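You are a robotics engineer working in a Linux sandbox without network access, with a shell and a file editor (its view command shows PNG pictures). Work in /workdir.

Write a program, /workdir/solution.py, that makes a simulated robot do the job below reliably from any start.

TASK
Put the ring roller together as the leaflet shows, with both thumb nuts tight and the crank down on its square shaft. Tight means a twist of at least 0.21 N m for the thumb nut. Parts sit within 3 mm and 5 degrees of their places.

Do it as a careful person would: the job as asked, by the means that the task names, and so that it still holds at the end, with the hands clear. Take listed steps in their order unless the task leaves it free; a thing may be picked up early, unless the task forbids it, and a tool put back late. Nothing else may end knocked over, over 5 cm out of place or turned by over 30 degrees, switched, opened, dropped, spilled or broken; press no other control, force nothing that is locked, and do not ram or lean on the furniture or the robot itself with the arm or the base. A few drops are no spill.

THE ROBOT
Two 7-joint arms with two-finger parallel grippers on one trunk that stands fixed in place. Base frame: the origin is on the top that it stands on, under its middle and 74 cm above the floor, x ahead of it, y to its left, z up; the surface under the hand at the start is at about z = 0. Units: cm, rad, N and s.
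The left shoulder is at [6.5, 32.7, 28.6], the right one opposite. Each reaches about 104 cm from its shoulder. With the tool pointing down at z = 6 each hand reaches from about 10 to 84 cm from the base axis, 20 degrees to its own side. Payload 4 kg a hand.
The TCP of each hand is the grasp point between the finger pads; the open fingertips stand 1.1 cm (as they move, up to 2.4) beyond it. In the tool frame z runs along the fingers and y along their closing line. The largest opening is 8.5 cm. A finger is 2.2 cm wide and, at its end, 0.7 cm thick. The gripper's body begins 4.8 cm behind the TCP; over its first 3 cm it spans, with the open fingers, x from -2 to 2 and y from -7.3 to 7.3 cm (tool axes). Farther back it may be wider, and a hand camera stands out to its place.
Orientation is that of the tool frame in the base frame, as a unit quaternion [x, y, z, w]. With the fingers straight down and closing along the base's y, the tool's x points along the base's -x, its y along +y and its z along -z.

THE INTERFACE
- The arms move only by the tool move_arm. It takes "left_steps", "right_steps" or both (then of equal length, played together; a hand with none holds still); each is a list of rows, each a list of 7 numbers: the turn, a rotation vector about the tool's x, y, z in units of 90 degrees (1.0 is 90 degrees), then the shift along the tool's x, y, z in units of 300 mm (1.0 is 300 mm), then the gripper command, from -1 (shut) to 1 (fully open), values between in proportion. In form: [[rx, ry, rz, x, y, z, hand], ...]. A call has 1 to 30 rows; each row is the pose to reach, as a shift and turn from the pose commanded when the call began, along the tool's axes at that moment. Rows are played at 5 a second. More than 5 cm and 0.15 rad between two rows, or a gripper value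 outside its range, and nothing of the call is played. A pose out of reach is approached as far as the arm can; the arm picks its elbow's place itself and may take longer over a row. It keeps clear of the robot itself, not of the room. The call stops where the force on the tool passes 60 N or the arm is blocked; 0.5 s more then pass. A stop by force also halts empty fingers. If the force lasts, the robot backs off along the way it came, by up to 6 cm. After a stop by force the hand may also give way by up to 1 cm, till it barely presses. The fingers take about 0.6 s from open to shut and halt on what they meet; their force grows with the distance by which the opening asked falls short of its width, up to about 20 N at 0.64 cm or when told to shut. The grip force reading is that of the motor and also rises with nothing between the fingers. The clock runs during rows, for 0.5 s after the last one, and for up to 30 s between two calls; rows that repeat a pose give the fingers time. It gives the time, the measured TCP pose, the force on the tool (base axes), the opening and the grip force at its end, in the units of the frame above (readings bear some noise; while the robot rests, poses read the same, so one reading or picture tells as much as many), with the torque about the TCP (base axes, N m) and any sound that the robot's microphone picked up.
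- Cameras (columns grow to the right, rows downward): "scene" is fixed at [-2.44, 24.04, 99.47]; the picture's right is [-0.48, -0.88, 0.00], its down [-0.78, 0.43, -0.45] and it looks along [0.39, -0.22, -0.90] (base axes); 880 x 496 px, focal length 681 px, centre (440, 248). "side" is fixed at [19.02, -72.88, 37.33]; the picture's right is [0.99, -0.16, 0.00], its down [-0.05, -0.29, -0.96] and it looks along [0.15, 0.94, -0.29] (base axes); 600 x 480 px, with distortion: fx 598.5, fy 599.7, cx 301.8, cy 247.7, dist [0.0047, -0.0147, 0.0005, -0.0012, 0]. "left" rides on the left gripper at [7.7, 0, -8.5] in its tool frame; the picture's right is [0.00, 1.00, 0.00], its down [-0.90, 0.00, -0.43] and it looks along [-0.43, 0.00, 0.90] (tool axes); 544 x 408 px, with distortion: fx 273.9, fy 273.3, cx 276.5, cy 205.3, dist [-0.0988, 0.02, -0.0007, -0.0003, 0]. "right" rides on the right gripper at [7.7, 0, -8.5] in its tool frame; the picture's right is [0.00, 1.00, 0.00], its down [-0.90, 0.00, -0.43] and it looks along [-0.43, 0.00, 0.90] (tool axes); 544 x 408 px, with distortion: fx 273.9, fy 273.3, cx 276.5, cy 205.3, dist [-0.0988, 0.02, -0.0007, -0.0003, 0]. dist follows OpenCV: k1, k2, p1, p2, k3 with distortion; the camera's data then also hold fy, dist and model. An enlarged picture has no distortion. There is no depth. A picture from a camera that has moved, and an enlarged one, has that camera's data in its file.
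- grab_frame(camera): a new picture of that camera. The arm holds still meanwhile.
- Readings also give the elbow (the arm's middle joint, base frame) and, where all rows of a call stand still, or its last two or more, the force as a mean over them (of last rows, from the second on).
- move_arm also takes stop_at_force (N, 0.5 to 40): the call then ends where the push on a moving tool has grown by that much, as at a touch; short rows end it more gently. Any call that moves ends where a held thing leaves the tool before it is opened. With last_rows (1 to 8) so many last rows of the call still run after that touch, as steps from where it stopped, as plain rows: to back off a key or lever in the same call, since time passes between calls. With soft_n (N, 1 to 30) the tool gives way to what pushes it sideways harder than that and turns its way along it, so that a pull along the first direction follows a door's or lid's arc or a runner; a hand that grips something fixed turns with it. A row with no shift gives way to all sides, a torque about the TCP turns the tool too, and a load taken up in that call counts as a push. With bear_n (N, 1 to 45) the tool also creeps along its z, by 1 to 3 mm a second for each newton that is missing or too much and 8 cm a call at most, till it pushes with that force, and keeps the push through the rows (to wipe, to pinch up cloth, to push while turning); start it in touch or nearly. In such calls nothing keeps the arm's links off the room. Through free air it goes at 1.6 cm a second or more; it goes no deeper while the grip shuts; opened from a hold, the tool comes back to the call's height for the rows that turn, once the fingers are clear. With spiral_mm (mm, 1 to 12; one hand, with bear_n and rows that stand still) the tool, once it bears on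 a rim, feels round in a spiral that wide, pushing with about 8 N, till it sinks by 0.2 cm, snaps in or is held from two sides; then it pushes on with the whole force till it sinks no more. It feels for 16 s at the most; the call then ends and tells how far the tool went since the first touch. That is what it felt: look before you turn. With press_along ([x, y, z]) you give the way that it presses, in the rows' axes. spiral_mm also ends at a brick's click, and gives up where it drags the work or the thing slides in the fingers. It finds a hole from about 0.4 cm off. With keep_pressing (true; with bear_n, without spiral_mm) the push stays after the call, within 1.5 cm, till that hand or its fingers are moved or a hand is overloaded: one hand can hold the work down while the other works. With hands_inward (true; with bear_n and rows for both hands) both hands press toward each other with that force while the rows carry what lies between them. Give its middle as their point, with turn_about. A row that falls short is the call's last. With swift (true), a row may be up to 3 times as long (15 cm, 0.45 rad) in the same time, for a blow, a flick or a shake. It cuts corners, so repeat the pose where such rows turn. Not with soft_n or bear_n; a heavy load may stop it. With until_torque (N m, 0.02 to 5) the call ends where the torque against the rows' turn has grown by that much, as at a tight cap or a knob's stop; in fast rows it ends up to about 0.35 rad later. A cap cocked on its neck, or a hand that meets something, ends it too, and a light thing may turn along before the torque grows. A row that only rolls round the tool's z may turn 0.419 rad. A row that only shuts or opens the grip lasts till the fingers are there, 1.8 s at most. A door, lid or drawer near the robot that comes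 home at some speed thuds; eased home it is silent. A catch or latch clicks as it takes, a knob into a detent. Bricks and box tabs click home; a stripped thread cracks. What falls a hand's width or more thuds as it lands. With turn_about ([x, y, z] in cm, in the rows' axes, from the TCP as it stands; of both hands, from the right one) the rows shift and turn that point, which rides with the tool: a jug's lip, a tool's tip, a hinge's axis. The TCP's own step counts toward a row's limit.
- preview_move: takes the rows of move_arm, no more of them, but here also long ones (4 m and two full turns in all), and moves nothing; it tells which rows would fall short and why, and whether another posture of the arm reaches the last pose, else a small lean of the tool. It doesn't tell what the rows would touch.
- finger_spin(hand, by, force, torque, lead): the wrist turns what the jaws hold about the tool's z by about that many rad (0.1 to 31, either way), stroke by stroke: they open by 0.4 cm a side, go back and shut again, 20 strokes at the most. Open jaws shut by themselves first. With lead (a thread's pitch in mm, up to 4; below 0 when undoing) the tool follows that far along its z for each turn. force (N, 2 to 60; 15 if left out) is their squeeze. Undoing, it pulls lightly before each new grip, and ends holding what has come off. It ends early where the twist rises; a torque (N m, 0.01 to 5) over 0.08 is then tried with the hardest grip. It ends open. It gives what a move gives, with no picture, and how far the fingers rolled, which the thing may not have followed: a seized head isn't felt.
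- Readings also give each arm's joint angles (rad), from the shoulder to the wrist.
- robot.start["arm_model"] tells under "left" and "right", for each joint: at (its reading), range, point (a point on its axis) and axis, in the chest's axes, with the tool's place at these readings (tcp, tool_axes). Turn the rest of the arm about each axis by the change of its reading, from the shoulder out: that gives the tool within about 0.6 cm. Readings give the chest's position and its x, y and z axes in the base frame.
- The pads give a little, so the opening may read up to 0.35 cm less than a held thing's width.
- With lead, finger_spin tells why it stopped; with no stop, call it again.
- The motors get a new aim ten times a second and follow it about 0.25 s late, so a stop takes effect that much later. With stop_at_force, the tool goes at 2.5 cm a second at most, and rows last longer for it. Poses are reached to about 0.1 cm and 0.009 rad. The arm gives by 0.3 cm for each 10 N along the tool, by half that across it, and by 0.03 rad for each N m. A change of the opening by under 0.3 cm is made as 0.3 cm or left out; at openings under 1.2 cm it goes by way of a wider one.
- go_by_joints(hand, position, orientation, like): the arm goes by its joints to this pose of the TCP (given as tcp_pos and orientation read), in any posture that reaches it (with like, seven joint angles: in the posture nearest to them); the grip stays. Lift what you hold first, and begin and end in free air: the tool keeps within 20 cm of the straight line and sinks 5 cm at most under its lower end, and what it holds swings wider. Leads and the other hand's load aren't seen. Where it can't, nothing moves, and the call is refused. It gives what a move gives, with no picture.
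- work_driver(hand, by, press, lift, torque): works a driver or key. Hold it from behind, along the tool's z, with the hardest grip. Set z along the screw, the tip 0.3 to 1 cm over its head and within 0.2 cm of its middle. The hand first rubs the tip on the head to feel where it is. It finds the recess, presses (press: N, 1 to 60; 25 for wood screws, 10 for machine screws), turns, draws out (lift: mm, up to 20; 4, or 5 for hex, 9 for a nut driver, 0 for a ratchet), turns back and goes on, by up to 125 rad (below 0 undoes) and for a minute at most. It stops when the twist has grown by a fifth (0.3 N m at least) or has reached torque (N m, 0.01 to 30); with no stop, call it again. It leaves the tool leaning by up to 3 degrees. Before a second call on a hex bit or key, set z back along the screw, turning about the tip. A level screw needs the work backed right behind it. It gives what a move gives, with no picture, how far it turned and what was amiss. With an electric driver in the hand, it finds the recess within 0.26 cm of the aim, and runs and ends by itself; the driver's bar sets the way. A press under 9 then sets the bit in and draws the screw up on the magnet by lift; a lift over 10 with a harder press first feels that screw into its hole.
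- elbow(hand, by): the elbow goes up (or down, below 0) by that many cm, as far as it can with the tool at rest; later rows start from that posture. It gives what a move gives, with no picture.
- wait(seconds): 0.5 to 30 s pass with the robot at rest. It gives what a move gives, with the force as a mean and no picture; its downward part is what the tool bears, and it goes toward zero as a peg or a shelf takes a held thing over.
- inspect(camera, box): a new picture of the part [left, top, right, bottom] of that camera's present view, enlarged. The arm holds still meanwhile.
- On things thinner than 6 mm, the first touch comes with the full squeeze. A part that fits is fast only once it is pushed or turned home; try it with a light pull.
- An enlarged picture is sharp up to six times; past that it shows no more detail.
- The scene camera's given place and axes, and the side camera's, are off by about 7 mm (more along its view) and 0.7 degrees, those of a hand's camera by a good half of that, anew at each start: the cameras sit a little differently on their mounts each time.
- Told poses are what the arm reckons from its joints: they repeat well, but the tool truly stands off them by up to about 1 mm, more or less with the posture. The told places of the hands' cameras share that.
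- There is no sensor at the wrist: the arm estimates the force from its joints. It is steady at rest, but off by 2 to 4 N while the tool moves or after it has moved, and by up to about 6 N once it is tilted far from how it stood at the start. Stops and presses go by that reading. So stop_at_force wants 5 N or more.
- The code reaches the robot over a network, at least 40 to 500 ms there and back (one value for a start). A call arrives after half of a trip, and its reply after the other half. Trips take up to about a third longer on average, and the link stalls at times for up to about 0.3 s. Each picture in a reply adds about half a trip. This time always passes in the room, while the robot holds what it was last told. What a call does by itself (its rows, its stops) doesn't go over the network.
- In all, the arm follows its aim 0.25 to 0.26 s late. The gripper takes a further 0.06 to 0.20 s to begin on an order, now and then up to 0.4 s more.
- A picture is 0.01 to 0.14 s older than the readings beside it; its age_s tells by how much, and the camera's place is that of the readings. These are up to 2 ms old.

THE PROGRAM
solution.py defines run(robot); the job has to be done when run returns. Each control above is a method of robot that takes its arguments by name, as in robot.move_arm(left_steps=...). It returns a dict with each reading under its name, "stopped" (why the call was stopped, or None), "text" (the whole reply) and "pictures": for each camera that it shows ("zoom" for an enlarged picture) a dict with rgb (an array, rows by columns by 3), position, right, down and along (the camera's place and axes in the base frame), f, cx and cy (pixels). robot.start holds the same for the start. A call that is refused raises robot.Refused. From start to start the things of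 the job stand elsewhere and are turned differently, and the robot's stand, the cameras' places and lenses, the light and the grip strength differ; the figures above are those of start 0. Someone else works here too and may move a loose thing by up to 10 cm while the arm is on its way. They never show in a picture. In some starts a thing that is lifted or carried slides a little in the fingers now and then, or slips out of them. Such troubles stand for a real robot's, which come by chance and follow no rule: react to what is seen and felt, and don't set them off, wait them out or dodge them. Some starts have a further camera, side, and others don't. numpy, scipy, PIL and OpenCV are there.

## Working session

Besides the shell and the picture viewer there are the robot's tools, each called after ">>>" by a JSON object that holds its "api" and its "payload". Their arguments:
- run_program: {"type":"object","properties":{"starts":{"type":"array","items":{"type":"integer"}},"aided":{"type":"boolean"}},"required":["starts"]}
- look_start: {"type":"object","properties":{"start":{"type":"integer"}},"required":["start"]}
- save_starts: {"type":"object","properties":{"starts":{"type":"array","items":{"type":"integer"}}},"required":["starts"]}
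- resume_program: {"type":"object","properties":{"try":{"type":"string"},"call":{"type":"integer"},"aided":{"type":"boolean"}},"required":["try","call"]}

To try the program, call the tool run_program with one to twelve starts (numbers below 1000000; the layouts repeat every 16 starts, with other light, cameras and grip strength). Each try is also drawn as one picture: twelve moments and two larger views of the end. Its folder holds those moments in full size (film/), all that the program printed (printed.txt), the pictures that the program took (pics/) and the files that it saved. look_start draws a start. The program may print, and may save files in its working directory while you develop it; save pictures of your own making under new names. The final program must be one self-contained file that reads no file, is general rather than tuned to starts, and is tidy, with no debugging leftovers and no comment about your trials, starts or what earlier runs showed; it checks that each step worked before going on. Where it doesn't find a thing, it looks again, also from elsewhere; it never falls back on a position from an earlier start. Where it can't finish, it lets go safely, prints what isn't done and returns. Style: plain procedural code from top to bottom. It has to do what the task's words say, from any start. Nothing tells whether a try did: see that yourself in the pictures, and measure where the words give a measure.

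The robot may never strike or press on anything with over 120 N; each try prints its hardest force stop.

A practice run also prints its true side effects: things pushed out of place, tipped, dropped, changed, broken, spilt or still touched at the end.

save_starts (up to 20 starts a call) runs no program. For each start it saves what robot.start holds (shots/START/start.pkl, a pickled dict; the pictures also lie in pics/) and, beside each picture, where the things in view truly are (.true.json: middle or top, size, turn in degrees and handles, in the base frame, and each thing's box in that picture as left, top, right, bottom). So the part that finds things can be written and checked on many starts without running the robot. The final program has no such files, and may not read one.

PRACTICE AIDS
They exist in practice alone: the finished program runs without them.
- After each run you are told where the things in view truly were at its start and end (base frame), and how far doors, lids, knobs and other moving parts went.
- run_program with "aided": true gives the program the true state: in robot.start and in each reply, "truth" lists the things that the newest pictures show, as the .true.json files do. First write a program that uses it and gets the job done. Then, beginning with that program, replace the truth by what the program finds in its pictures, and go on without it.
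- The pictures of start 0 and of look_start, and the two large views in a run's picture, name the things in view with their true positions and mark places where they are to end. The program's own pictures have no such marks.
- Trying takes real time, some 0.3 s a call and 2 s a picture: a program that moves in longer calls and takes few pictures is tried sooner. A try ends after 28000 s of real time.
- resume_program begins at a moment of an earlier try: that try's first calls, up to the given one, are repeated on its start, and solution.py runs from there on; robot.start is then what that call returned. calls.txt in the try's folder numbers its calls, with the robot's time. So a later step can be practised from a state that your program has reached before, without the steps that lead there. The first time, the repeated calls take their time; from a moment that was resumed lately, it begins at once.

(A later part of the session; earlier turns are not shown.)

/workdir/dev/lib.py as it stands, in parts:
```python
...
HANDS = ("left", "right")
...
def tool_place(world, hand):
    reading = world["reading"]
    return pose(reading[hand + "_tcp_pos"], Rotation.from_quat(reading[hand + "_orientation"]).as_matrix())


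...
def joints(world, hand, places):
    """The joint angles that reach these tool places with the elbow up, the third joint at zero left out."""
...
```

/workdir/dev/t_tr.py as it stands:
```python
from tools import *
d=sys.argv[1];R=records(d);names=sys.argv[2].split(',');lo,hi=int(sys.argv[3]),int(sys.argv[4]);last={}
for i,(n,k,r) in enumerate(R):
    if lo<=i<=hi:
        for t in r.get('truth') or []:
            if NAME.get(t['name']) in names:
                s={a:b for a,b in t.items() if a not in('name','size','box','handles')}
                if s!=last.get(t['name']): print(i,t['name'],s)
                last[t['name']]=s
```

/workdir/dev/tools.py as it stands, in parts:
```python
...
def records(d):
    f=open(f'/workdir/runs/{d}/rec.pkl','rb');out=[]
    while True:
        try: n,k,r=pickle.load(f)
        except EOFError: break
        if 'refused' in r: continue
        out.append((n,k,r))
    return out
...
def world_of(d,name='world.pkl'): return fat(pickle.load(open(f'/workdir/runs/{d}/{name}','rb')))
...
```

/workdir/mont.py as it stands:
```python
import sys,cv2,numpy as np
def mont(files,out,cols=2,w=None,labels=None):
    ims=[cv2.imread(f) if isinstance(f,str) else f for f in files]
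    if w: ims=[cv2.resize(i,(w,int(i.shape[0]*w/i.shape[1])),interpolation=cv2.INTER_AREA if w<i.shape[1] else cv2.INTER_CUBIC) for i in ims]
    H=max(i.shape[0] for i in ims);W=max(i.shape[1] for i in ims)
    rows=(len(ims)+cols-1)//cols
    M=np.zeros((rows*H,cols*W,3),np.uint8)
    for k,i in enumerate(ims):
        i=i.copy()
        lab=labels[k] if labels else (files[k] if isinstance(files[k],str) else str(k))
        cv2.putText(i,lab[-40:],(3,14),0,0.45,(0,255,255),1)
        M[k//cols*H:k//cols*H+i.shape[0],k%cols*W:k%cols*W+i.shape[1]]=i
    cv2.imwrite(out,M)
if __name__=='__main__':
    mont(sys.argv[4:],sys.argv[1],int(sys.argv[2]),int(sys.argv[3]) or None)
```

View /workdir/runs/012_start0/film.png

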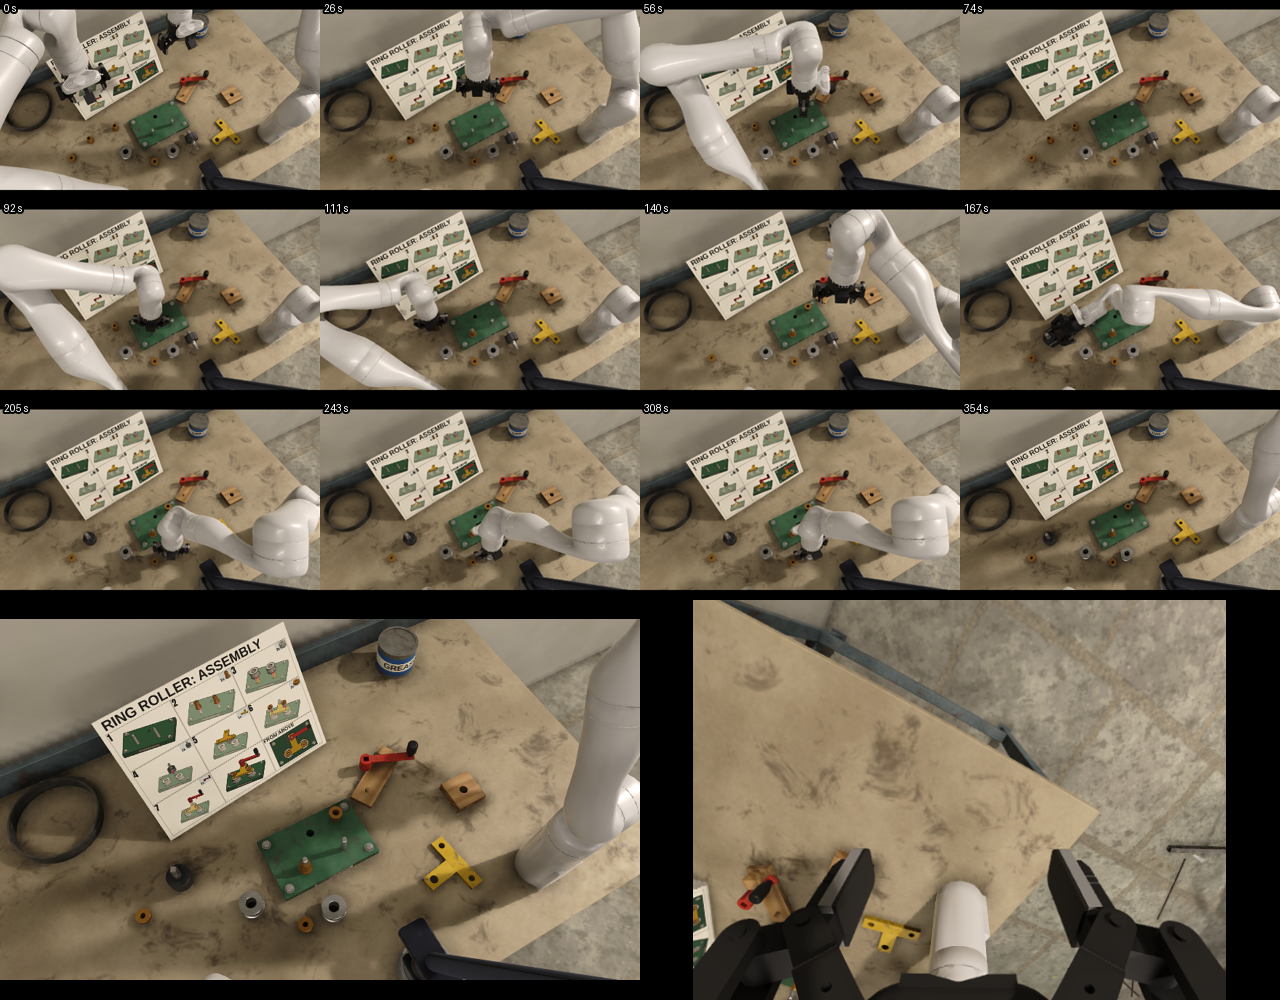

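```bash
cd /workdir/dev && python - <<'EOF'
from tools import *
for d in ('012_start0','012_start13','012_start5','012_start12','011_start2','011_start8'):
    R=records(d);m=R[0][2]['arm_model'];print(d,[(h,np.round(np.array(m[h]['axis'])[0]).tolist(),np.round(m[h]['at'],1).tolist(),R[0][2][h+'_joint angles']==m[h]['at']) for h in HANDS])
R=records('012_start0');w=world_of('012_start0');m=R[0][2]['arm_model']
print(m['left']['range']);
for h in HANDS: print(np.c_[m[h]['point'],m[h]['axis']])
for i,(n,k,r) in enumerate(R[:69]):
    for h in HANDS:
        if h+'_steps' in k and len(k[h+'_steps'])>1 or i==0:
            w['reading']=r;J=joints(w,h,tool_place(w,h))[0]
            print(i,h,np.round(r[h+'_tcp_pos']),'elbow',np.round(r[h+'_elbow']-w['shoulder'][h]),np.round(r[h+'_joint angles'],1),'model',np.round(J,1))
EOF
```

```text
012_start0 [('left', [0.0, 0.0, -1.0], [2.1, -0.5, 1.3, 1.7, 0.5, 1.6, 2.4], False), ('right', [0.0, 0.0, 1.0], [0.2, 0.4, -0.5, 1.4, 0.2, 1.3, 2.4], False)]
012_start13 [('left', [0.0, 0.0, -1.0], [0.4, 0.2, -0.3, 1.5, 0.1, 1.4, 2.4], False), ('right', [0.0, 0.0, 1.0], [-0.6, 0.6, -1.0, 1.5, 0.5, 1.3, 2.6], False)]
012_start5 [('left', [0.0, 0.0, -1.0], [-0.0, 0.0, 0.3, 1.6, -0.0, 1.5, -2.8], False), ('right', [0.0, 0.0, 1.0], [0.9, 0.4, -0.0, 1.3, 0.0, 1.4, 2.3], False)]
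012_start12 [('left', [0.0, 0.0, -1.0], [-0.8, 0.5, -1.6, 1.6, 0.5, 1.6, 2.3], False), ('right', [0.0, 0.0, 1.0], [0.1, 0.4, -0.6, 1.5, 0.2, 1.3, 2.4], False)]
011_start2 [('left', [0.0, 0.0, -1.0], [-0.1, 0.5, -0.8, 1.4, 0.4, 1.3, 2.5], False), ('right', [0.0, 0.0, 1.0], [-0.1, 0.3, -0.8, 1.5, 0.2, 1.4, 2.5], False)]
011_start8 [('left', [0.0, 0.0, -1.0], [0.4, 0.4, 0.8, 1.5, -0.3, 1.3, -2.7], False), ('right', [0.0, 0.0, 1.0], [0.8, 0.3, 0.0, 1.3, -0.0, 1.5, 2.4], False)]
[[-3.05433, 3.05433], [-2.19911, 2.19911], [-3.05433, 3.05433], [0.03491, 2.53073], [-3.05433, 3.05433], [-2.04204, 2.04204], [-3.05433, 3.05433]]
[[  6.    33.   -12.83   0.     0.    -1.  ]
 [  6.46  32.73   0.     0.86  -0.51   0.  ]
 [ 11.91  40.67  18.72   0.23   0.39   0.89]
 [ 16.4   48.54  37.72   0.63   0.63  -0.45]
 [ 30.66  33.33  37.82   0.7   -0.71  -0.01]
 [ 38.11  25.79  37.73   0.71   0.7    0.  ]
 [ 38.15  25.77  20.98   0.    -0.    -1.  ]]
[[  6.   -33.   -12.83   0.     0.     1.  ]
 [  6.11 -33.53   0.    -0.2    0.98   0.  ]
 [ 14.88 -32.37  19.1   -0.41  -0.08  -0.91]
 [ 23.13 -30.12  38.33  -0.62   0.75   0.21]
 [ 37.57 -15.97  33.25  -0.71  -0.66   0.25]
 [ 45.11  -9.01  30.6   -0.68   0.74   0.  ]
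 [ 45.1   -8.99  13.86  -0.    -0.     1.  ]]
0 left [38. 26. 35.] elbow [10. 16. 38.] [ 2.1 -0.5  1.3  1.7  0.5  1.6  2.4] model [-0.2  0.   1.7  0.   1.4  2.9]
0 right [45. -9. 28.] elbow [17.  3. 38.] [ 0.2  0.4 -0.5  1.4  0.2  1.3  2.4] model [ 0.6  0.4  1.5  0.   1.3 -2.6]
2 left [29. 55. 34.] elbow [-2.  4. 42.] [ 0.9 -0.1  1.5  1.8  0.1  1.4  0.9] model [ 0.8  0.   1.7 -0.   1.4  1. ]
3 left [20. 64. 33.] elbow [-3.  6. 42.] [ 0.8 -0.2  1.8  1.7  0.2  1.4 -0.1] model [1.1 0.1 1.7 0.  1.3 0. ]
4 right [45. -9. 33.] elbow [16.  3. 39.] [ 0.2  0.4 -0.5  1.3  0.2  1.5  2.4] model [ 0.5  0.4  1.3  0.   1.4 -2.6]
5 right [ 33. -50.  33.] elbow [ 1. -1. 42.] [-0.4  0.   0.2  1.8 -0.   1.3  0.8] model [-0.6  0.   1.8  0.   1.3 -0.8]
6 right [ 20. -64.  33.] elbow [ 2. -3. 42.] [-0.7  0.1  0.5  1.7 -0.   1.3  0.1] model [-1.1  0.1  1.7  0.   1.3 -0. ]
8 right [33.  5. 23.] elbow [16. 11. 37.] [ 0.7  0.5 -0.4  1.5  0.2  1.2 -1.7] model [0.9 0.4 1.5 0.  1.2 1.5]
10 right [30.  7. 23.] elbow [25.  9. 32.] [ 0.4  0.7 -1.2  1.5  0.7  1.3  0.7] model [ 1.   0.4  1.5 -0.   1.2 -1.3]
11 right [29.  7. 23.] elbow [26.  9. 32.] [ 0.4  0.7 -1.2  1.5  0.7  1.4  1. ] model [ 1.   0.4  1.6 -0.   1.2 -1.6]
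13 right [ 29. -56.  31.] elbow [ 0. -3. 42.] [-1.3  0.1 -0.5  1.8  0.   1.3  0.4] model [-0.8  0.   1.8 -0.   1.3 -0.4]
14 right [ 20. -64.  33.] elbow [-0. -4. 42.] [-1.5  0.1 -0.4  1.7  0.   1.3 -0. ] model [-1.1  0.1  1.7  0.   1.3 -0. ]
15 left [33.  8. 24.] elbow [15.  1. 39.] [ 3.  -0.4  2.   1.9  0.4  1.1 -1.9] model [-0.8  0.2  1.9 -0.   1.1 -1.5]
17 left [30.  5. 23.] elbow [33.  2. 26.] [ 3.1 -0.9  1.3  1.9  0.9  1.6  0.2] model [-0.9  0.2  1.9 -0.   1.1  1.2]
18 left [30.  4. 23.] elbow [32.  1. 27.] [ 3.1 -0.9  1.4  1.9  0.9  1.5  0.5] model [-0.9  0.2  1.8  0.   1.1  1.5]
20 left [24. 59. 31.] elbow [-13.  24.  32.] [ 1.  -0.7  1.2  1.8  0.7  1.6 -0.5] model [ 1.   0.   1.8 -0.   1.3  0.4]
21 left [20. 64. 33.] elbow [-15.  20.  34.] [ 0.9 -0.6  1.3  1.7  0.6  1.6 -0.8] model [1.1 0.1 1.7 0.  1.3 0. ]
29 left [39. 34. 10.] elbow [17. 17. 35.] [ 2.3 -0.6  2.1  2.2  0.8  0.8 -1.8] model [ 0.   0.4  2.2  0.   0.6 -1. ]
31 left [39. 34.  3.] elbow [23. 17. 31.] [ 2.4 -0.8  2.3  2.3  1.1  0.6 -2. ] model [ 0.   0.6  2.2 -0.   0.3 -1. ]
33 left [28. 11. 13.] elbow [28.  4. 31.] [ 3.  -0.8  1.7  2.2  0.9  1.  -1.3] model [-0.8  0.3  2.2  0.   0.6 -0.3]
37 left [28. 10.  5.] elbow [35.  1. 23.] [ 3.1 -1.   1.8  2.3  1.3  1.  -1.5] model [-0.8  0.5  2.3  0.   0.4 -0.3]
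41 left [28. 10. 12.] elbow [32.  5. 28.] [ 3.  -0.9  1.6  2.2  1.   1.1 -1.4] model [-0.8  0.3  2.2  0.   0.6 -0.3]
44 left [39. 23. 10.] elbow [29. 19. 24.] [ 2.5 -1.   1.7  2.2  1.1  1.2 -1.1] model [-0.3  0.4  2.1  0.   0.6 -0. ]
46 left [39. 23.  3.] elbow [32. 18. 20.] [ 2.6 -1.1  1.8  2.2  1.3  1.1 -1.3] model [-0.3  0.6  2.2  0.   0.4 -0. ]
48 left [31.  6. 12.] elbow [34.  1. 24.] [ 3.1 -1.   1.6  2.1  1.1  1.2 -1. ] model [-0.8  0.4  2.1 -0.   0.7  0.1]
50 left [31.  6. 13.] elbow [34.  2. 25.] [ 3.1 -1.   1.6  2.1  1.   1.3 -1. ] model [-0.8  0.4  2.  -0.   0.7  0.1]
52 left [31.  6. 13.] elbow [34.  2. 25.] [ 3.1 -1.   1.6  2.1  1.   1.3 -1. ] model [-0.8  0.4  2.  -0.   0.7  0.1]
54 left [31.  6. 13.] elbow [34.  2. 25.] [ 3.1 -0.9  1.6  2.1  1.   1.3 -0.9] model [-0.8  0.4  2.  -0.   0.7  0.1]
57 left [31.  6. 21.] elbow [31.  3. 28.] [ 3.  -0.8  1.5  1.9  0.9  1.4 -0.8] model [-0.8  0.3  1.9 -0.   1.   0.1]
59 left [20. 64. 33.] elbow [-16.  27.  28.] [ 1.  -0.9  1.1  1.7  0.8  1.8 -1. ] model [1.1 0.1 1.7 0.  1.3 0. ]
62 right [ 22. -49.  32.] elbow [-2.  8. 41.] [-1.4 -0.2 -0.5  2.  -0.1  1.4 -0.1] model [-0.8 -0.2  2.   0.   1.4  0.3]
64 right [22. -2. 32.] elbow [-15.  25.  31.] [-1.1 -0.7 -1.2  1.7 -0.7  1.7 -0.7] model [ 1.1  0.1  1.7 -0.   1.3  1.6]
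67 right [23. -4. 14.] elbow [-8. 17. 38.] [-1.2 -0.4 -2.2  2.1 -0.2  0.6  1.5] model [ 1.3  0.3  2.2 -0.4  0.7 -0.8]
68 right [17. -2. 10.] elbow [-9. 18. 37.] [-1.2 -0.5 -2.4  2.2 -0.1  0.5  1.9] model [ 1.5  0.4  2.2 -0.5  0.6 -1.2]
```

```bash
cd /workdir && dev/lg 012_start13 'STEP 8' '#206' 190
```

```text
[ 281.5] === STEP 8 crank after call 169
[ 281.5]   <survey> ['crank[ 40.99 -14.41   2.81] t88 h67 q0.63 s1.00']
[ 281.5]   <offset> (array([13.21,  1.81, 87.63]), array([  1.46, -13.13]), 'h 69.4')
[ 283.8] #170 mv right 2  p [33.54, -4.21, 21.11] w 8.52 F [-1.2, -0.8, -0.6] Mz 0.08 q [ 1.   0.3  0.2  1.8 -0.1  1.  -0.7]  
[ 283.8]   <read_square> -2.409791616037549
[ 283.8]   <best_plan> crank left c18.6 open1.7 w0.8 g[6.   1.72 2.8 ] tilt 5/90 goal[34.65 -4.17  6.55] t0 h-3
[ 283.8]   <best_plan> crank left c18.6 open1.7 w0.8 g[6.   1.72 2.8 ] tilt 5/90 goal[34.65 -4.17  6.55] t0 h-3
[ 288.2] #172 mv right 16  p [20.23, -64.11, 32.47] w 8.52 F [-1.8, -0.7, 2.4] Mz -0.18 q [-0.1  0.1  1.2  1.7 -0.1  1.4  0.2]  
[ 294.0] #173 mv left 22  p [37.86, -6.69, 14.95] w 1.68 F [1.7, 0.4, 1.1] Mz -0.18 q [ 0.4  0.8 -1.   1.5  0.8  1.3  0.2]  
[ 295.1] #174 mv left 2  p [39.84, -13.4, 11.49] w 1.68 F [0.1, -1.5, 2.2] Mz 0.04 q [ 0.5  1.  -1.   1.3  0.9  1.3  0.4]  
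[ 295.1]   <best_plan> crank left c17.5 open1.7 w0.8 g[6.   1.72 2.8 ] tilt 5/90 goal[34.65 -4.17  6.55] t0 h-3
[ 301.4] #176 mv left 2 {'saf': 12} p [41.0, -13.67, 3.66] w 1.68 F [1.2, -0.7, 0.3] Mz 0.06 q [ 0.6  1.1 -0.9  1.3  1.   1.2  0.5]  
[ 302.7] #177 mv left 1  p [40.98, -13.65, 3.63] w 0.79 F [1.0, 0.2, 1.3] Mz 0.0 q [ 0.6  1.1 -0.9  1.3  1.   1.2  0.5]  
[ 302.7]   <close_on> True
[ 302.7]   <pick> True
[ 307.9] #178 mv left 21  p [40.77, -2.71, 14.23] w 0.79 F [-0.4, 3.0, -4.0] Mz 0.16 q [-0.6  1.7 -1.1  2.   2.2 -0.4  1.2]  
[ 307.9]   <measure_held> True change in tool frame [-0.43 -7.37 -0.26  0.11 -0.1   0.3 ] [0.53 0.77 0.77]
[ 307.9]   <plate_shift> [-0.   -0.    0.    0.12 -0.06  0.  ]
[ 309.9] #181 mv left 1 {'saf': 10} p [40.98, -2.59, 12.6] w 0.79 F [-1.7, 2.8, -1.6] Mz 0.35 q [-0.5  1.6 -1.   1.9  2.4 -0.6  1. ]  
[ 311.5] #182 mv left 1 {'saf': 10} p [41.0, -2.47, 11.63] w 0.79 F [-2.5, 4.2, 0.7] Mz 0.43 q [-0.5  1.6 -1.   1.9  2.4 -0.6  1.1] STOP1 touch
[ 312.4] #183 mv left 1  p [41.01, -2.47, 11.62] w 0.79 F [-2.3, 3.9, 2.6] Mz 0.47 q [-0.5  1.6 -1.   1.9  2.4 -0.6  1.1]  
[ 312.4]   <measure_held> True change in tool frame [ 0.16 -0.15 -0.41  0.01 -0.04  0.11] [0.76 0.77 0.77]
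[ 312.4]   <offset> (array([0.1 , 2.53, 1.02]), array([-0.06, -0.08]), 'h 0.1')
[ 313.6] #185 mv left 1  p [40.99, -2.5, 13.32] w 0.79 F [-3.7, 1.9, -2.6] Mz 0.7 q [-0.5  1.6 -1.   1.9  2.4 -0.6  1. ]  
[ 314.4] #186 mv left 1  p [40.94, -2.37, 14.15] w 0.79 F [-1.9, 3.2, -3.8] Mz 0.42 q [-0.5  1.6 -1.   1.9  2.4 -0.6  1. ]  
[ 314.4]   <measure_held> True change in tool frame [ 0.54  2.72  0.36 -0.11  0.08  0.29] [0.75 0.79 0.79]
[ 314.4]   <plate_shift> [-0.   -0.    0.01  0.09 -0.07  0.  ]
[ 316.4] #189 mv left 1 {'saf': 10} p [40.9, -2.04, 12.56] w 0.79 F [-0.6, 3.5, -2.1] Mz 0.35 q [-0.6  1.6 -1.   1.9  2.4 -0.5  1.1]  
[ 318.2] #190 mv left 1 {'saf': 10} p [40.88, -2.18, 9.26] w 0.0 F [-1.4, 3.0, 0.4] Mz 0.34 q [-0.6  1.7 -1.   1.9  2.4 -0.6  1.1] STOP1 the held thing left the tool; the commanded pose is n
[ 319.1] #191 mv left 1  p [40.89, -2.19, 9.26] w 0.0 F [-1.1, 3.2, 0.3] Mz 0.31 q [-0.6  1.7 -1.   1.9  2.4 -0.6  1.1]  
[ 319.1]   <lower_onto_seat> False
[ 319.1]   <set_down> None
[ 324.7] #192 mv left 22  p [22.53, 58.3, 29.7] w 8.47 F [1.3, -0.4, 0.9] Mz -0.19 q [-1.2  0.1 -0.1  1.8  3.1 -1.3  3.1]  left hand out of reach, approached as far as the arm can: row 21 (r
[ 324.7]   <search> ['crank[40.53 -6.24  6.81] t156 h164 q0.58 s0.75']
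[ 324.7]   <survey> ['crank[40.53 -6.24  6.81] t156 h164 q0.58 s0.75']
[ 324.7]   <offset> (array([  9.22,  11.79, 156.14]), array([ 8.98, -2.06]), 'h 166.5')
[ 327.8] #195 mv left 22  p [22.64, 58.15, 29.7] w 8.47 F [1.5, -1.0, 1.4] Mz -0.22 q [-1.2  0.1 -0.1  1.8  3.1 -1.3  3.1]  left hand out of reach, approached as far as the arm can: row 1 (r
[ 327.8]   <read_square> -2.409791616037549
[ 327.8]   <best_plan> crank right c28.4 open2.8 w0.8 g[ 3.   -1.72  2.8 ] tilt 84/90 goal[34.65 -4.17  6.55] t0 h-3
[ 327.8]   <best_plan> crank right c28.4 open2.8 w0.8 g[ 3.   -1.72  2.8 ] tilt 84/90 goal[34.65 -4.17  6.55] t0 h-3
[ 329.1] #197 mv left 2  p [22.65, 58.42, 29.81] w 8.47 F [1.0, -0.3, 1.6] Mz -0.25 q [-1.2  0.1 -0.1  1.8  3.1 -1.3  3.1]  left hand out of reach, approached as far as the arm can: row 1 (r
[ 333.5] #198 mv right 18  p [39.1, -14.68, 9.44] w 2.76 F [-1.1, 0.2, -1.2] Mz -0.06 q [-0.3  1.3  0.2  2.3 -1.5  1.6  2.5]  
[ 333.5]   <pick> False
[ 344.4] #201 mv left 2  p [22.66, 58.49, 29.92] w 8.47 F [1.5, -0.3, 0.9] Mz -0.27 q [-1.2  0.1 -0.1  1.8  3.1 -1.3  3.1]  left hand out of reach, approached as far as the arm can: row 1 (r
[ 348.6] #202 mv right 18  p [19.82, -64.07, 32.54] w 2.76 F [-2.4, -0.7, -0.2] Mz -0.11 q [-0.2  0.1  1.1  1.7 -0.1  1.4  0.2]  
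[ 352.0] #205 mv left 2  p [22.71, 58.7, 30.0] w 8.47 F [0.3, -0.8, 0.9] Mz -0.22 q [-1.1  0.1  0.   1.8  3.1 -1.3  3.1]  left hand out of reach, approached as far as the arm can: row 1 (row
[ 353.7] #206 mv right 4  p [22.15, -49.17, 32.06] w 8.52 F [-1.3, -0.3, -0.5] Mz 0.06 q [ 0.1 -0.3  0.6  2.   0.2  1.4 -0.5]  
```

```bash
cd /workdir/dev && python t_tr.py 012_start13 crank,drive 176 193 | cut -c1-130; python replay.py 012_start13 169 175 179 184 187; ./lg 012_start5 'STEP 6' '' 170 | grep -v -e ' 1  p' -e survey -e close_on -e '<pick> True' | cut -c10-
```

```text
176 knurled drive roller {'centre': [34.6, -4.0, 5.0], 'yaw': -92.0, 'tilt': 0, 'foot_top_z': [0.5, 9.4]}
176 crank {'centre': [41.5, -14.7, 1.3], 'yaw': 64.0, 'tilt': 90, 'foot_top_z': [-0.3, 2.8]}
177 crank {'centre': [41.7, -14.8, 1.3], 'yaw': 64.0, 'tilt': 89, 'foot_top_z': [-0.3, 2.9]}
178 crank {'centre': [39.6, -5.6, 15.3], 'yaw': -8.0, 'tilt': 2, 'foot_top_z': [11.3, 19.2]}
180 crank {'centre': [39.6, -5.6, 15.3], 'yaw': -8.0, 'tilt': 2, 'foot_top_z': [11.3, 19.3]}
181 crank {'centre': [39.4, -5.3, 13.6], 'yaw': -16.0, 'tilt': 2, 'foot_top_z': [9.7, 17.6]}
182 knurled drive roller {'centre': [34.6, -4.0, 5.0], 'yaw': -97.0, 'tilt': 0, 'foot_top_z': [0.5, 9.4]}
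182 crank {'centre': [39.4, -5.2, 12.8], 'yaw': -16.0, 'tilt': 3, 'foot_top_z': [8.7, 16.8]}
185 crank {'centre': [39.4, -5.2, 14.4], 'yaw': -16.0, 'tilt': 2, 'foot_top_z': [10.4, 18.4]}
186 crank {'centre': [39.3, -5.1, 15.2], 'yaw': -16.0, 'tilt': 3, 'foot_top_z': [11.2, 19.3]}
188 crank {'centre': [39.3, -5.1, 15.2], 'yaw': -16.0, 'tilt': 3, 'foot_top_z': [11.2, 19.2]}
189 crank {'centre': [39.4, -4.8, 13.6], 'yaw': -13.0, 'tilt': 2, 'foot_top_z': [9.7, 17.6]}
190 knurled drive roller {'centre': [34.7, -4.1, 5.0], 'yaw': -106.0, 'tilt': 2, 'foot_top_z': [0.4, 9.6]}
190 crank {'centre': [39.7, -5.7, 10.7], 'yaw': -16.0, 'tilt': 7, 'foot_top_z': [6.1, 15.2]}
175 crank[ 41.57 -14.93   1.89] t89 h64 q0.72 s0.91
179 crank[39.7  -4.81 15.43] t0 h5 q0.77 s0.63
184 crank[39.66 -4.56 12.89] t1 h-3 q0.77 s0.62
187 crank[39.53 -4.63 15.35] t1 h-5 q0.79 s0.65
=== STEP 6 nut after call 126
  <best_plan> nut left c3.9 open5.0 w3.0 g[0.   0.   2.55] tilt 0/0 goal[28.28 20.44  6.5 ] t0 h-90
  <best_plan> nut left c3.9 open5.0 w3.0 g[0.   0.   2.55] tilt 0/0 goal[28.28 20.44  6.5 ] t0 h-90
#127 mv right 21  p [19.81, -63.78, 32.85] w 4.16 F [2.2, -0.1, 1.6] Mz -0.07 q [-0.4  0.1  0.9  1.7 -0.1  1.4  0.1]  
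#128 mv left 7  p [27.86, 51.3, 9.54] w 5.04 F [1.0, -0.1, -0.3] Mz -0.18 q [-0.4  0.3  0.3  2.3 -0.2  0.5 -0.6]  
  <best_plan> nut left c3.1 open5.0 w3.0 g[-0.    0.    2.55] tilt 0/0 goal[28.28 20.44  6.5 ] t0 h-60
#130 mv left 4 {'saf': 12} p [28.1, 51.13, 2.5] w 5.04 F [1.0, 1.8, -0.6] Mz -0.19 q [-0.6  0.6  0.2  2.4 -0.4  0.2 -0.7]  
  <offset> (array([30.71, -6.49,  0.02]), array([-0.15, 30.71]), 'h -1.1')
#132 mv left 10  p [28.07, 20.41, 12.02] w 3.0 F [2.2, -0.1, -0.9] Mz -0.23 q [ 0.6  0.2  0.1  2.4 -0.   0.6 -1.2]  
  <measure_held> True change in tool frame [ 0.03 -0.98  0.01  0.33  0.18 -0.02] [0.79 0.84 0.85]
  <plate_shift> [ 0.   -0.    0.    0.06 -0.05  0.  ]
#135 mv left 1 {'saf': 10} p [28.11, 20.33, 10.3] w 3.0 F [1.1, -2.1, -2.8] Mz -0.18 q [ 0.6  0.3  0.1  2.4 -0.   0.5 -1.3]  
#136 mv left 1 {'saf': 10} p [28.06, 20.35, 9.81] w 3.0 F [3.8, 1.0, -3.8] Mz -0.09 q [ 0.6  0.3  0.1  2.4 -0.   0.4 -1.3]  
  <measure_held> True change in tool frame [-0.03 -0.05  0.   -0.08  0.01 -0.09] [0.87 0.87 0.87]
  <offset> (array([0.02, 0.99, 0.23]), array([-0.01, -0.02]), 'h -0.1')
  <lower_onto_seat> True
#139 mv left 3  p [28.05, 20.5, 9.79] w 3.0 F [2.1, 3.8, -3.8] Mz -0.24 q [-0.1  0.4 -0.8  2.4  0.6  0.5 -0.8]  
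#141 mv left 3  p [27.89, 20.27, 16.9] w 4.0 F [0.4, -0.9, -1.5] Mz -0.24 q [-0.4  0.2 -1.   2.3  0.3  0.8 -0.4]  
  <plate_shift> [-0.    0.    0.01  0.05 -0.09  0.  ]
  <offset> (array([0.06, 0.13, 0.17]), array([0.05, 0.02]), 'h 2.9')
  <confirm> (True, 'nut[28.28 20.44  8.08] t0 h-57 q0.83 s1.00')
=== STEP 7 nut after call 143
  <best_plan> None
  <best_plan> nut left c5.0 open5.0 w3.0 g[0.52 0.14 3.13] tilt 15/15 goal[44. 14.  0.] t0 h-60
  <best_plan> nut left c5.0 open5.0 w3.0 g[0.52 0.14 3.13] tilt 15/15 goal[44. 14.  0.] t0 h-60
#144 mv left 6  p [28.93, 42.68, 9.85] w 5.0 F [2.0, -1.2, -0.8] Mz -0.06 q [-0.8  0.5 -0.6  2.2  0.4  0.9 -0.3]  
  <best_plan> nut left c4.7 open5.0 w3.0 g[0.52 0.14 3.13] tilt 15/15 goal[44. 14.  0.] t0 h-60
#146 mv left 2 {'saf': 12} p [27.47, 41.94, 3.15] w 5.0 F [0.2, 0.4, 0.0] Mz 0.03 q [-0.7  0.7 -0.5  2.3  0.5  0.6 -0.5]  
  <best_plan> nut left c3.7 open8.5 w3.0 g[0.52 0.14 3.13] tilt 15/15 goal[44. 14.  0.] t0 h-60
#148 mv left 10  p [44.43, 13.71, 6.05] w 2.96 F [-0.7, -0.8, -2.9] Mz -0.26 q [ 0.1  0.9 -0.8  1.6  0.7  1.2 -0.3]  
  <measure_held> True change in tool frame [-0.01 -0.28 -0.01  0.03 -0.02 -0.01] [0.72 0.72 0.72]
#150 mv left 1 {'saf': 8} p [44.38, 13.63, 3.2] w 2.96 F [0.5, -1.0, 0.1] Mz -0.08 q [ 0.1  1.  -0.7  1.6  0.7  1.1 -0.3]  
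#152 mv left 3  p [45.67, 12.34, 9.97] w 4.0 F [1.7, -0.4, -1.9] Mz -0.09 q [ 0.1  0.9 -0.8  1.5  0.6  1.3 -0.2]  
  <set_down> None
  <set_aside> True
  <best_plan> nut left c1.0 open5.0 w3.0 g[0.   0.   2.55] tilt 0/0 goal[28.31 11.44  6.5 ] t0 h-75
  <best_plan> nut left c1.0 open5.0 w3.0 g[0.   0.   2.55] tilt 0/0 goal[28.31 11.44  6.5 ] t0 h-75
#154 mv left 3  p [43.97, 14.03, 9.48] w 4.96 F [3.0, -0.3, -1.4] Mz -0.29 q [-0.   0.7 -0.8  1.9  0.6  0.8 -0.5]  
  <best_plan> nut left c0.9 open5.0 w3.0 g[0.   0.   2.55] tilt 0/0 goal[28.31 11.44  6.5 ] t0 h-75
#156 mv left 2 {'saf': 12} p [44.04, 14.01, 2.55] w 4.96 F [1.1, 1.0, 0.2] Mz -0.02 q [ 0.   0.8 -0.7  1.9  0.8  0.7 -0.6]  
  <offset> (array([15.93, -6.5 ,  0.04]), array([15.74,  2.5 ]), 'h -59.7')
#158 mv left 6  p [28.27, 11.45, 11.93] w 3.04 F [1.4, -0.3, 0.4] Mz -0.16 q [ 0.1  0.5 -0.9  2.2  0.6  0.7 -0.6]  
  <measure_held> True change in tool frame [-0.06 -0.03 -0.    0.02 -0.02 -0.  ] [0.7  0.36 0.7 ]
  <plate_shift> [ 0.   -0.    0.01  0.   -0.07  0.  ]
#161 mv left 1 {'saf': 10} p [28.31, 11.31, 10.4] w 3.04 F [2.3, -0.7, -0.1] Mz -0.13 q [ 0.1  0.5 -0.9  2.2  0.6  0.7 -0.7]  
#162 mv left 1 {'saf': 10} p [28.3, 11.34, 9.96] w 3.04 F [4.7, -0.7, -0.7] Mz 0.02 q [ 0.1  0.5 -0.9  2.2  0.7  0.7 -0.7]  
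  <measure_held> True change in tool frame [-0.09  0.   -0.   -0.    0.01 -0.01] [0.68 0.4  0.68]
  <offset> (array([0.04, 0.92, 0.03]), array([0.04, 0.01]), 'h 0.1')
  <lower_onto_seat> True
#165 mv left 3  p [28.09, 11.3, 9.98] w 3.04 F [-1.6, -3.6, 2.9] Mz -0.09 q [-0.1  0.9 -1.4  2.2  1.1  1.1  0. ]  
#167 mv left 3  p [28.3, 11.39, 16.89] w 4.04 F [1.7, 0.9, -2.1] Mz -0.38 q [-0.2  0.8 -1.6  2.1  0.9  1.2  0.2]  
  <plate_shift> [-0.   -0.    0.01  0.02 -0.05  0.  ]
  <offset> (array([0.1 , 0.14, 0.11]), array([ 0.08, -0.06]), 'h 0.2')
  <confirm> (True, 'nut[28.31 11.44  8.08] t0 h-75 q0.87 s1.00')
=== STEP 8 crank after call 169
  <offset> (array([ 6.92, -0.46,  1.8 ]), array([5.52, 4.18]), 'h 146.9')
#170 mv left 4  p [34.62, 17.1, 21.2] w 8.52 F [1.2, 0.4, -3.0] Mz -0.23 q [-0.5  0.8 -1.6  2.   0.8  1.3  0.1]  
  <read_square> 0.20711483251555488
  <best_plan> crank left c9.3 open4.3 w2.3 g[10.05 -1.05  7.81] tilt 30/30 goal[34.7  15.96  6.55] t0 h-90
  <best_plan> crank left c9.3 open4.3 w2.3 g[10.05 -1.05  7.81] tilt 30/30 goal[34.7  15.96  6.55] t0 h-90
#172 mv left 20  p [33.8, 29.64, 13.6] w 4.28 F [-0.4, 0.3, -1.7] Mz 0.0 q [-1.   0.7 -1.   2.   0.2  1.  -1.1]  
  <best_plan> crank left c9.0 open4.3 w2.3 g[10.05 -1.05  7.81] tilt 30/30 goal[34.7  15.96  6.55] t0 h-90
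#174 mv left 2 {'saf': 12} p [32.11, 26.42, 7.53] w 4.28 F [0.5, -0.7, -0.5] Mz 0.06 q [-0.8  0.8 -0.9  2.2  0.2  0.7 -1.2]  
#176 mv left 22  p [31.5, 22.8, 17.38] w 2.28 F [2.9, -0.5, -2.2] Mz -0.2 q [-0.4  0.7 -1.6  2.2  0.9  1.4 -0. ]  
#177 mv left 12  p [33.57, 5.9, 19.25] w 2.28 F [1.9, 0.2, -2.7] Mz -0.24 q [ 0.2  0.8 -1.6  2.2  1.3  1.5  0.8]  
  <measure_held> True change in tool frame [-0.03  0.64 -0.31 -0.13 -0.1   0.03] [0.7  0.72 0.73]
  <plate_shift> [-0.    0.    0.01  0.02 -0.13 -0.  ]
#180 mv left 1 {'saf': 10} p [33.68, 5.87, 17.66] w 2.28 F [2.8, -1.9, -2.8] Mz 0.08 q [ 0.2  0.9 -1.5  2.2  1.4  1.5  0.8]  
#181 mv left 1 {'saf': 10} p [33.6, 5.86, 14.31] w 2.28 F [0.9, -0.2, -1.0] Mz -0.2 q [ 0.3  0.9 -1.5  2.3  1.5  1.5  0.7]  
  <measure_held> True change in tool frame [-0.36  0.51 -0.2  -0.06  0.02  0.04] [0.72 0.74 0.74]
  <offset> (array([0.12, 0.08, 0.57]), array([-0.09,  0.08]), 'h -0.2')
  <lower_onto_seat> True
#185 mv left 3  p [29.98, 5.91, 20.25] w 3.32 F [1.5, -0.8, -2.9] Mz -0.19 q [ 0.3  0.8 -1.6  2.2  1.3  1.6  0.7]  
  <plate_shift> [-0.   -0.    0.02  0.05 -0.11 -0.  ]
  <offset> (array([0.08, 0.12, 0.29]), array([-0.02,  0.07]), 'h 0.2')
  <confirm> (True, 'crank[34.75 11.06 10.45] t0 h-89 q0.69 s1.00')
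  <best_plan> crank right c1.4 open3.8 w1.8 g[5.   0.   4.01] tilt 0/0 goal[34.7  15.96  6.55] t0 h-90
  <turn_crank> True
  <set_down> None
#188 mv left 22  p [23.47, 59.91, 28.35] w 3.32 F [3.0, -0.9, -2.5] Mz -0.1 q [-1.9  0.8 -2.   2.   0.9  1.7 -0. ]  
#189 mv left 10  p [20.04, 64.05, 32.63] w 3.32 F [0.1, -1.4, -0.9] Mz -0.25 q [-2.2  0.6 -1.8  1.7  0.6  1.6 -0.7]  
```

```bash
cd /workdir && ls && wc -l src/*.py
```

```text
dev
mont.py
pics
runs
shots
solution.py
src
start0
truth_table.py
v
   19 src/00_header.py
   45 src/10_frames.py
   67 src/20_shapes.py
   69 src/21_things.py
   63 src/22_robot.py
  110 src/30_views.py
  203 src/40_fit.py
  157 src/50_find.py
  156 src/60_motion.py
  186 src/70_survey.py
  135 src/80_plan.py
  358 src/90_steps.py
 1568 total
```

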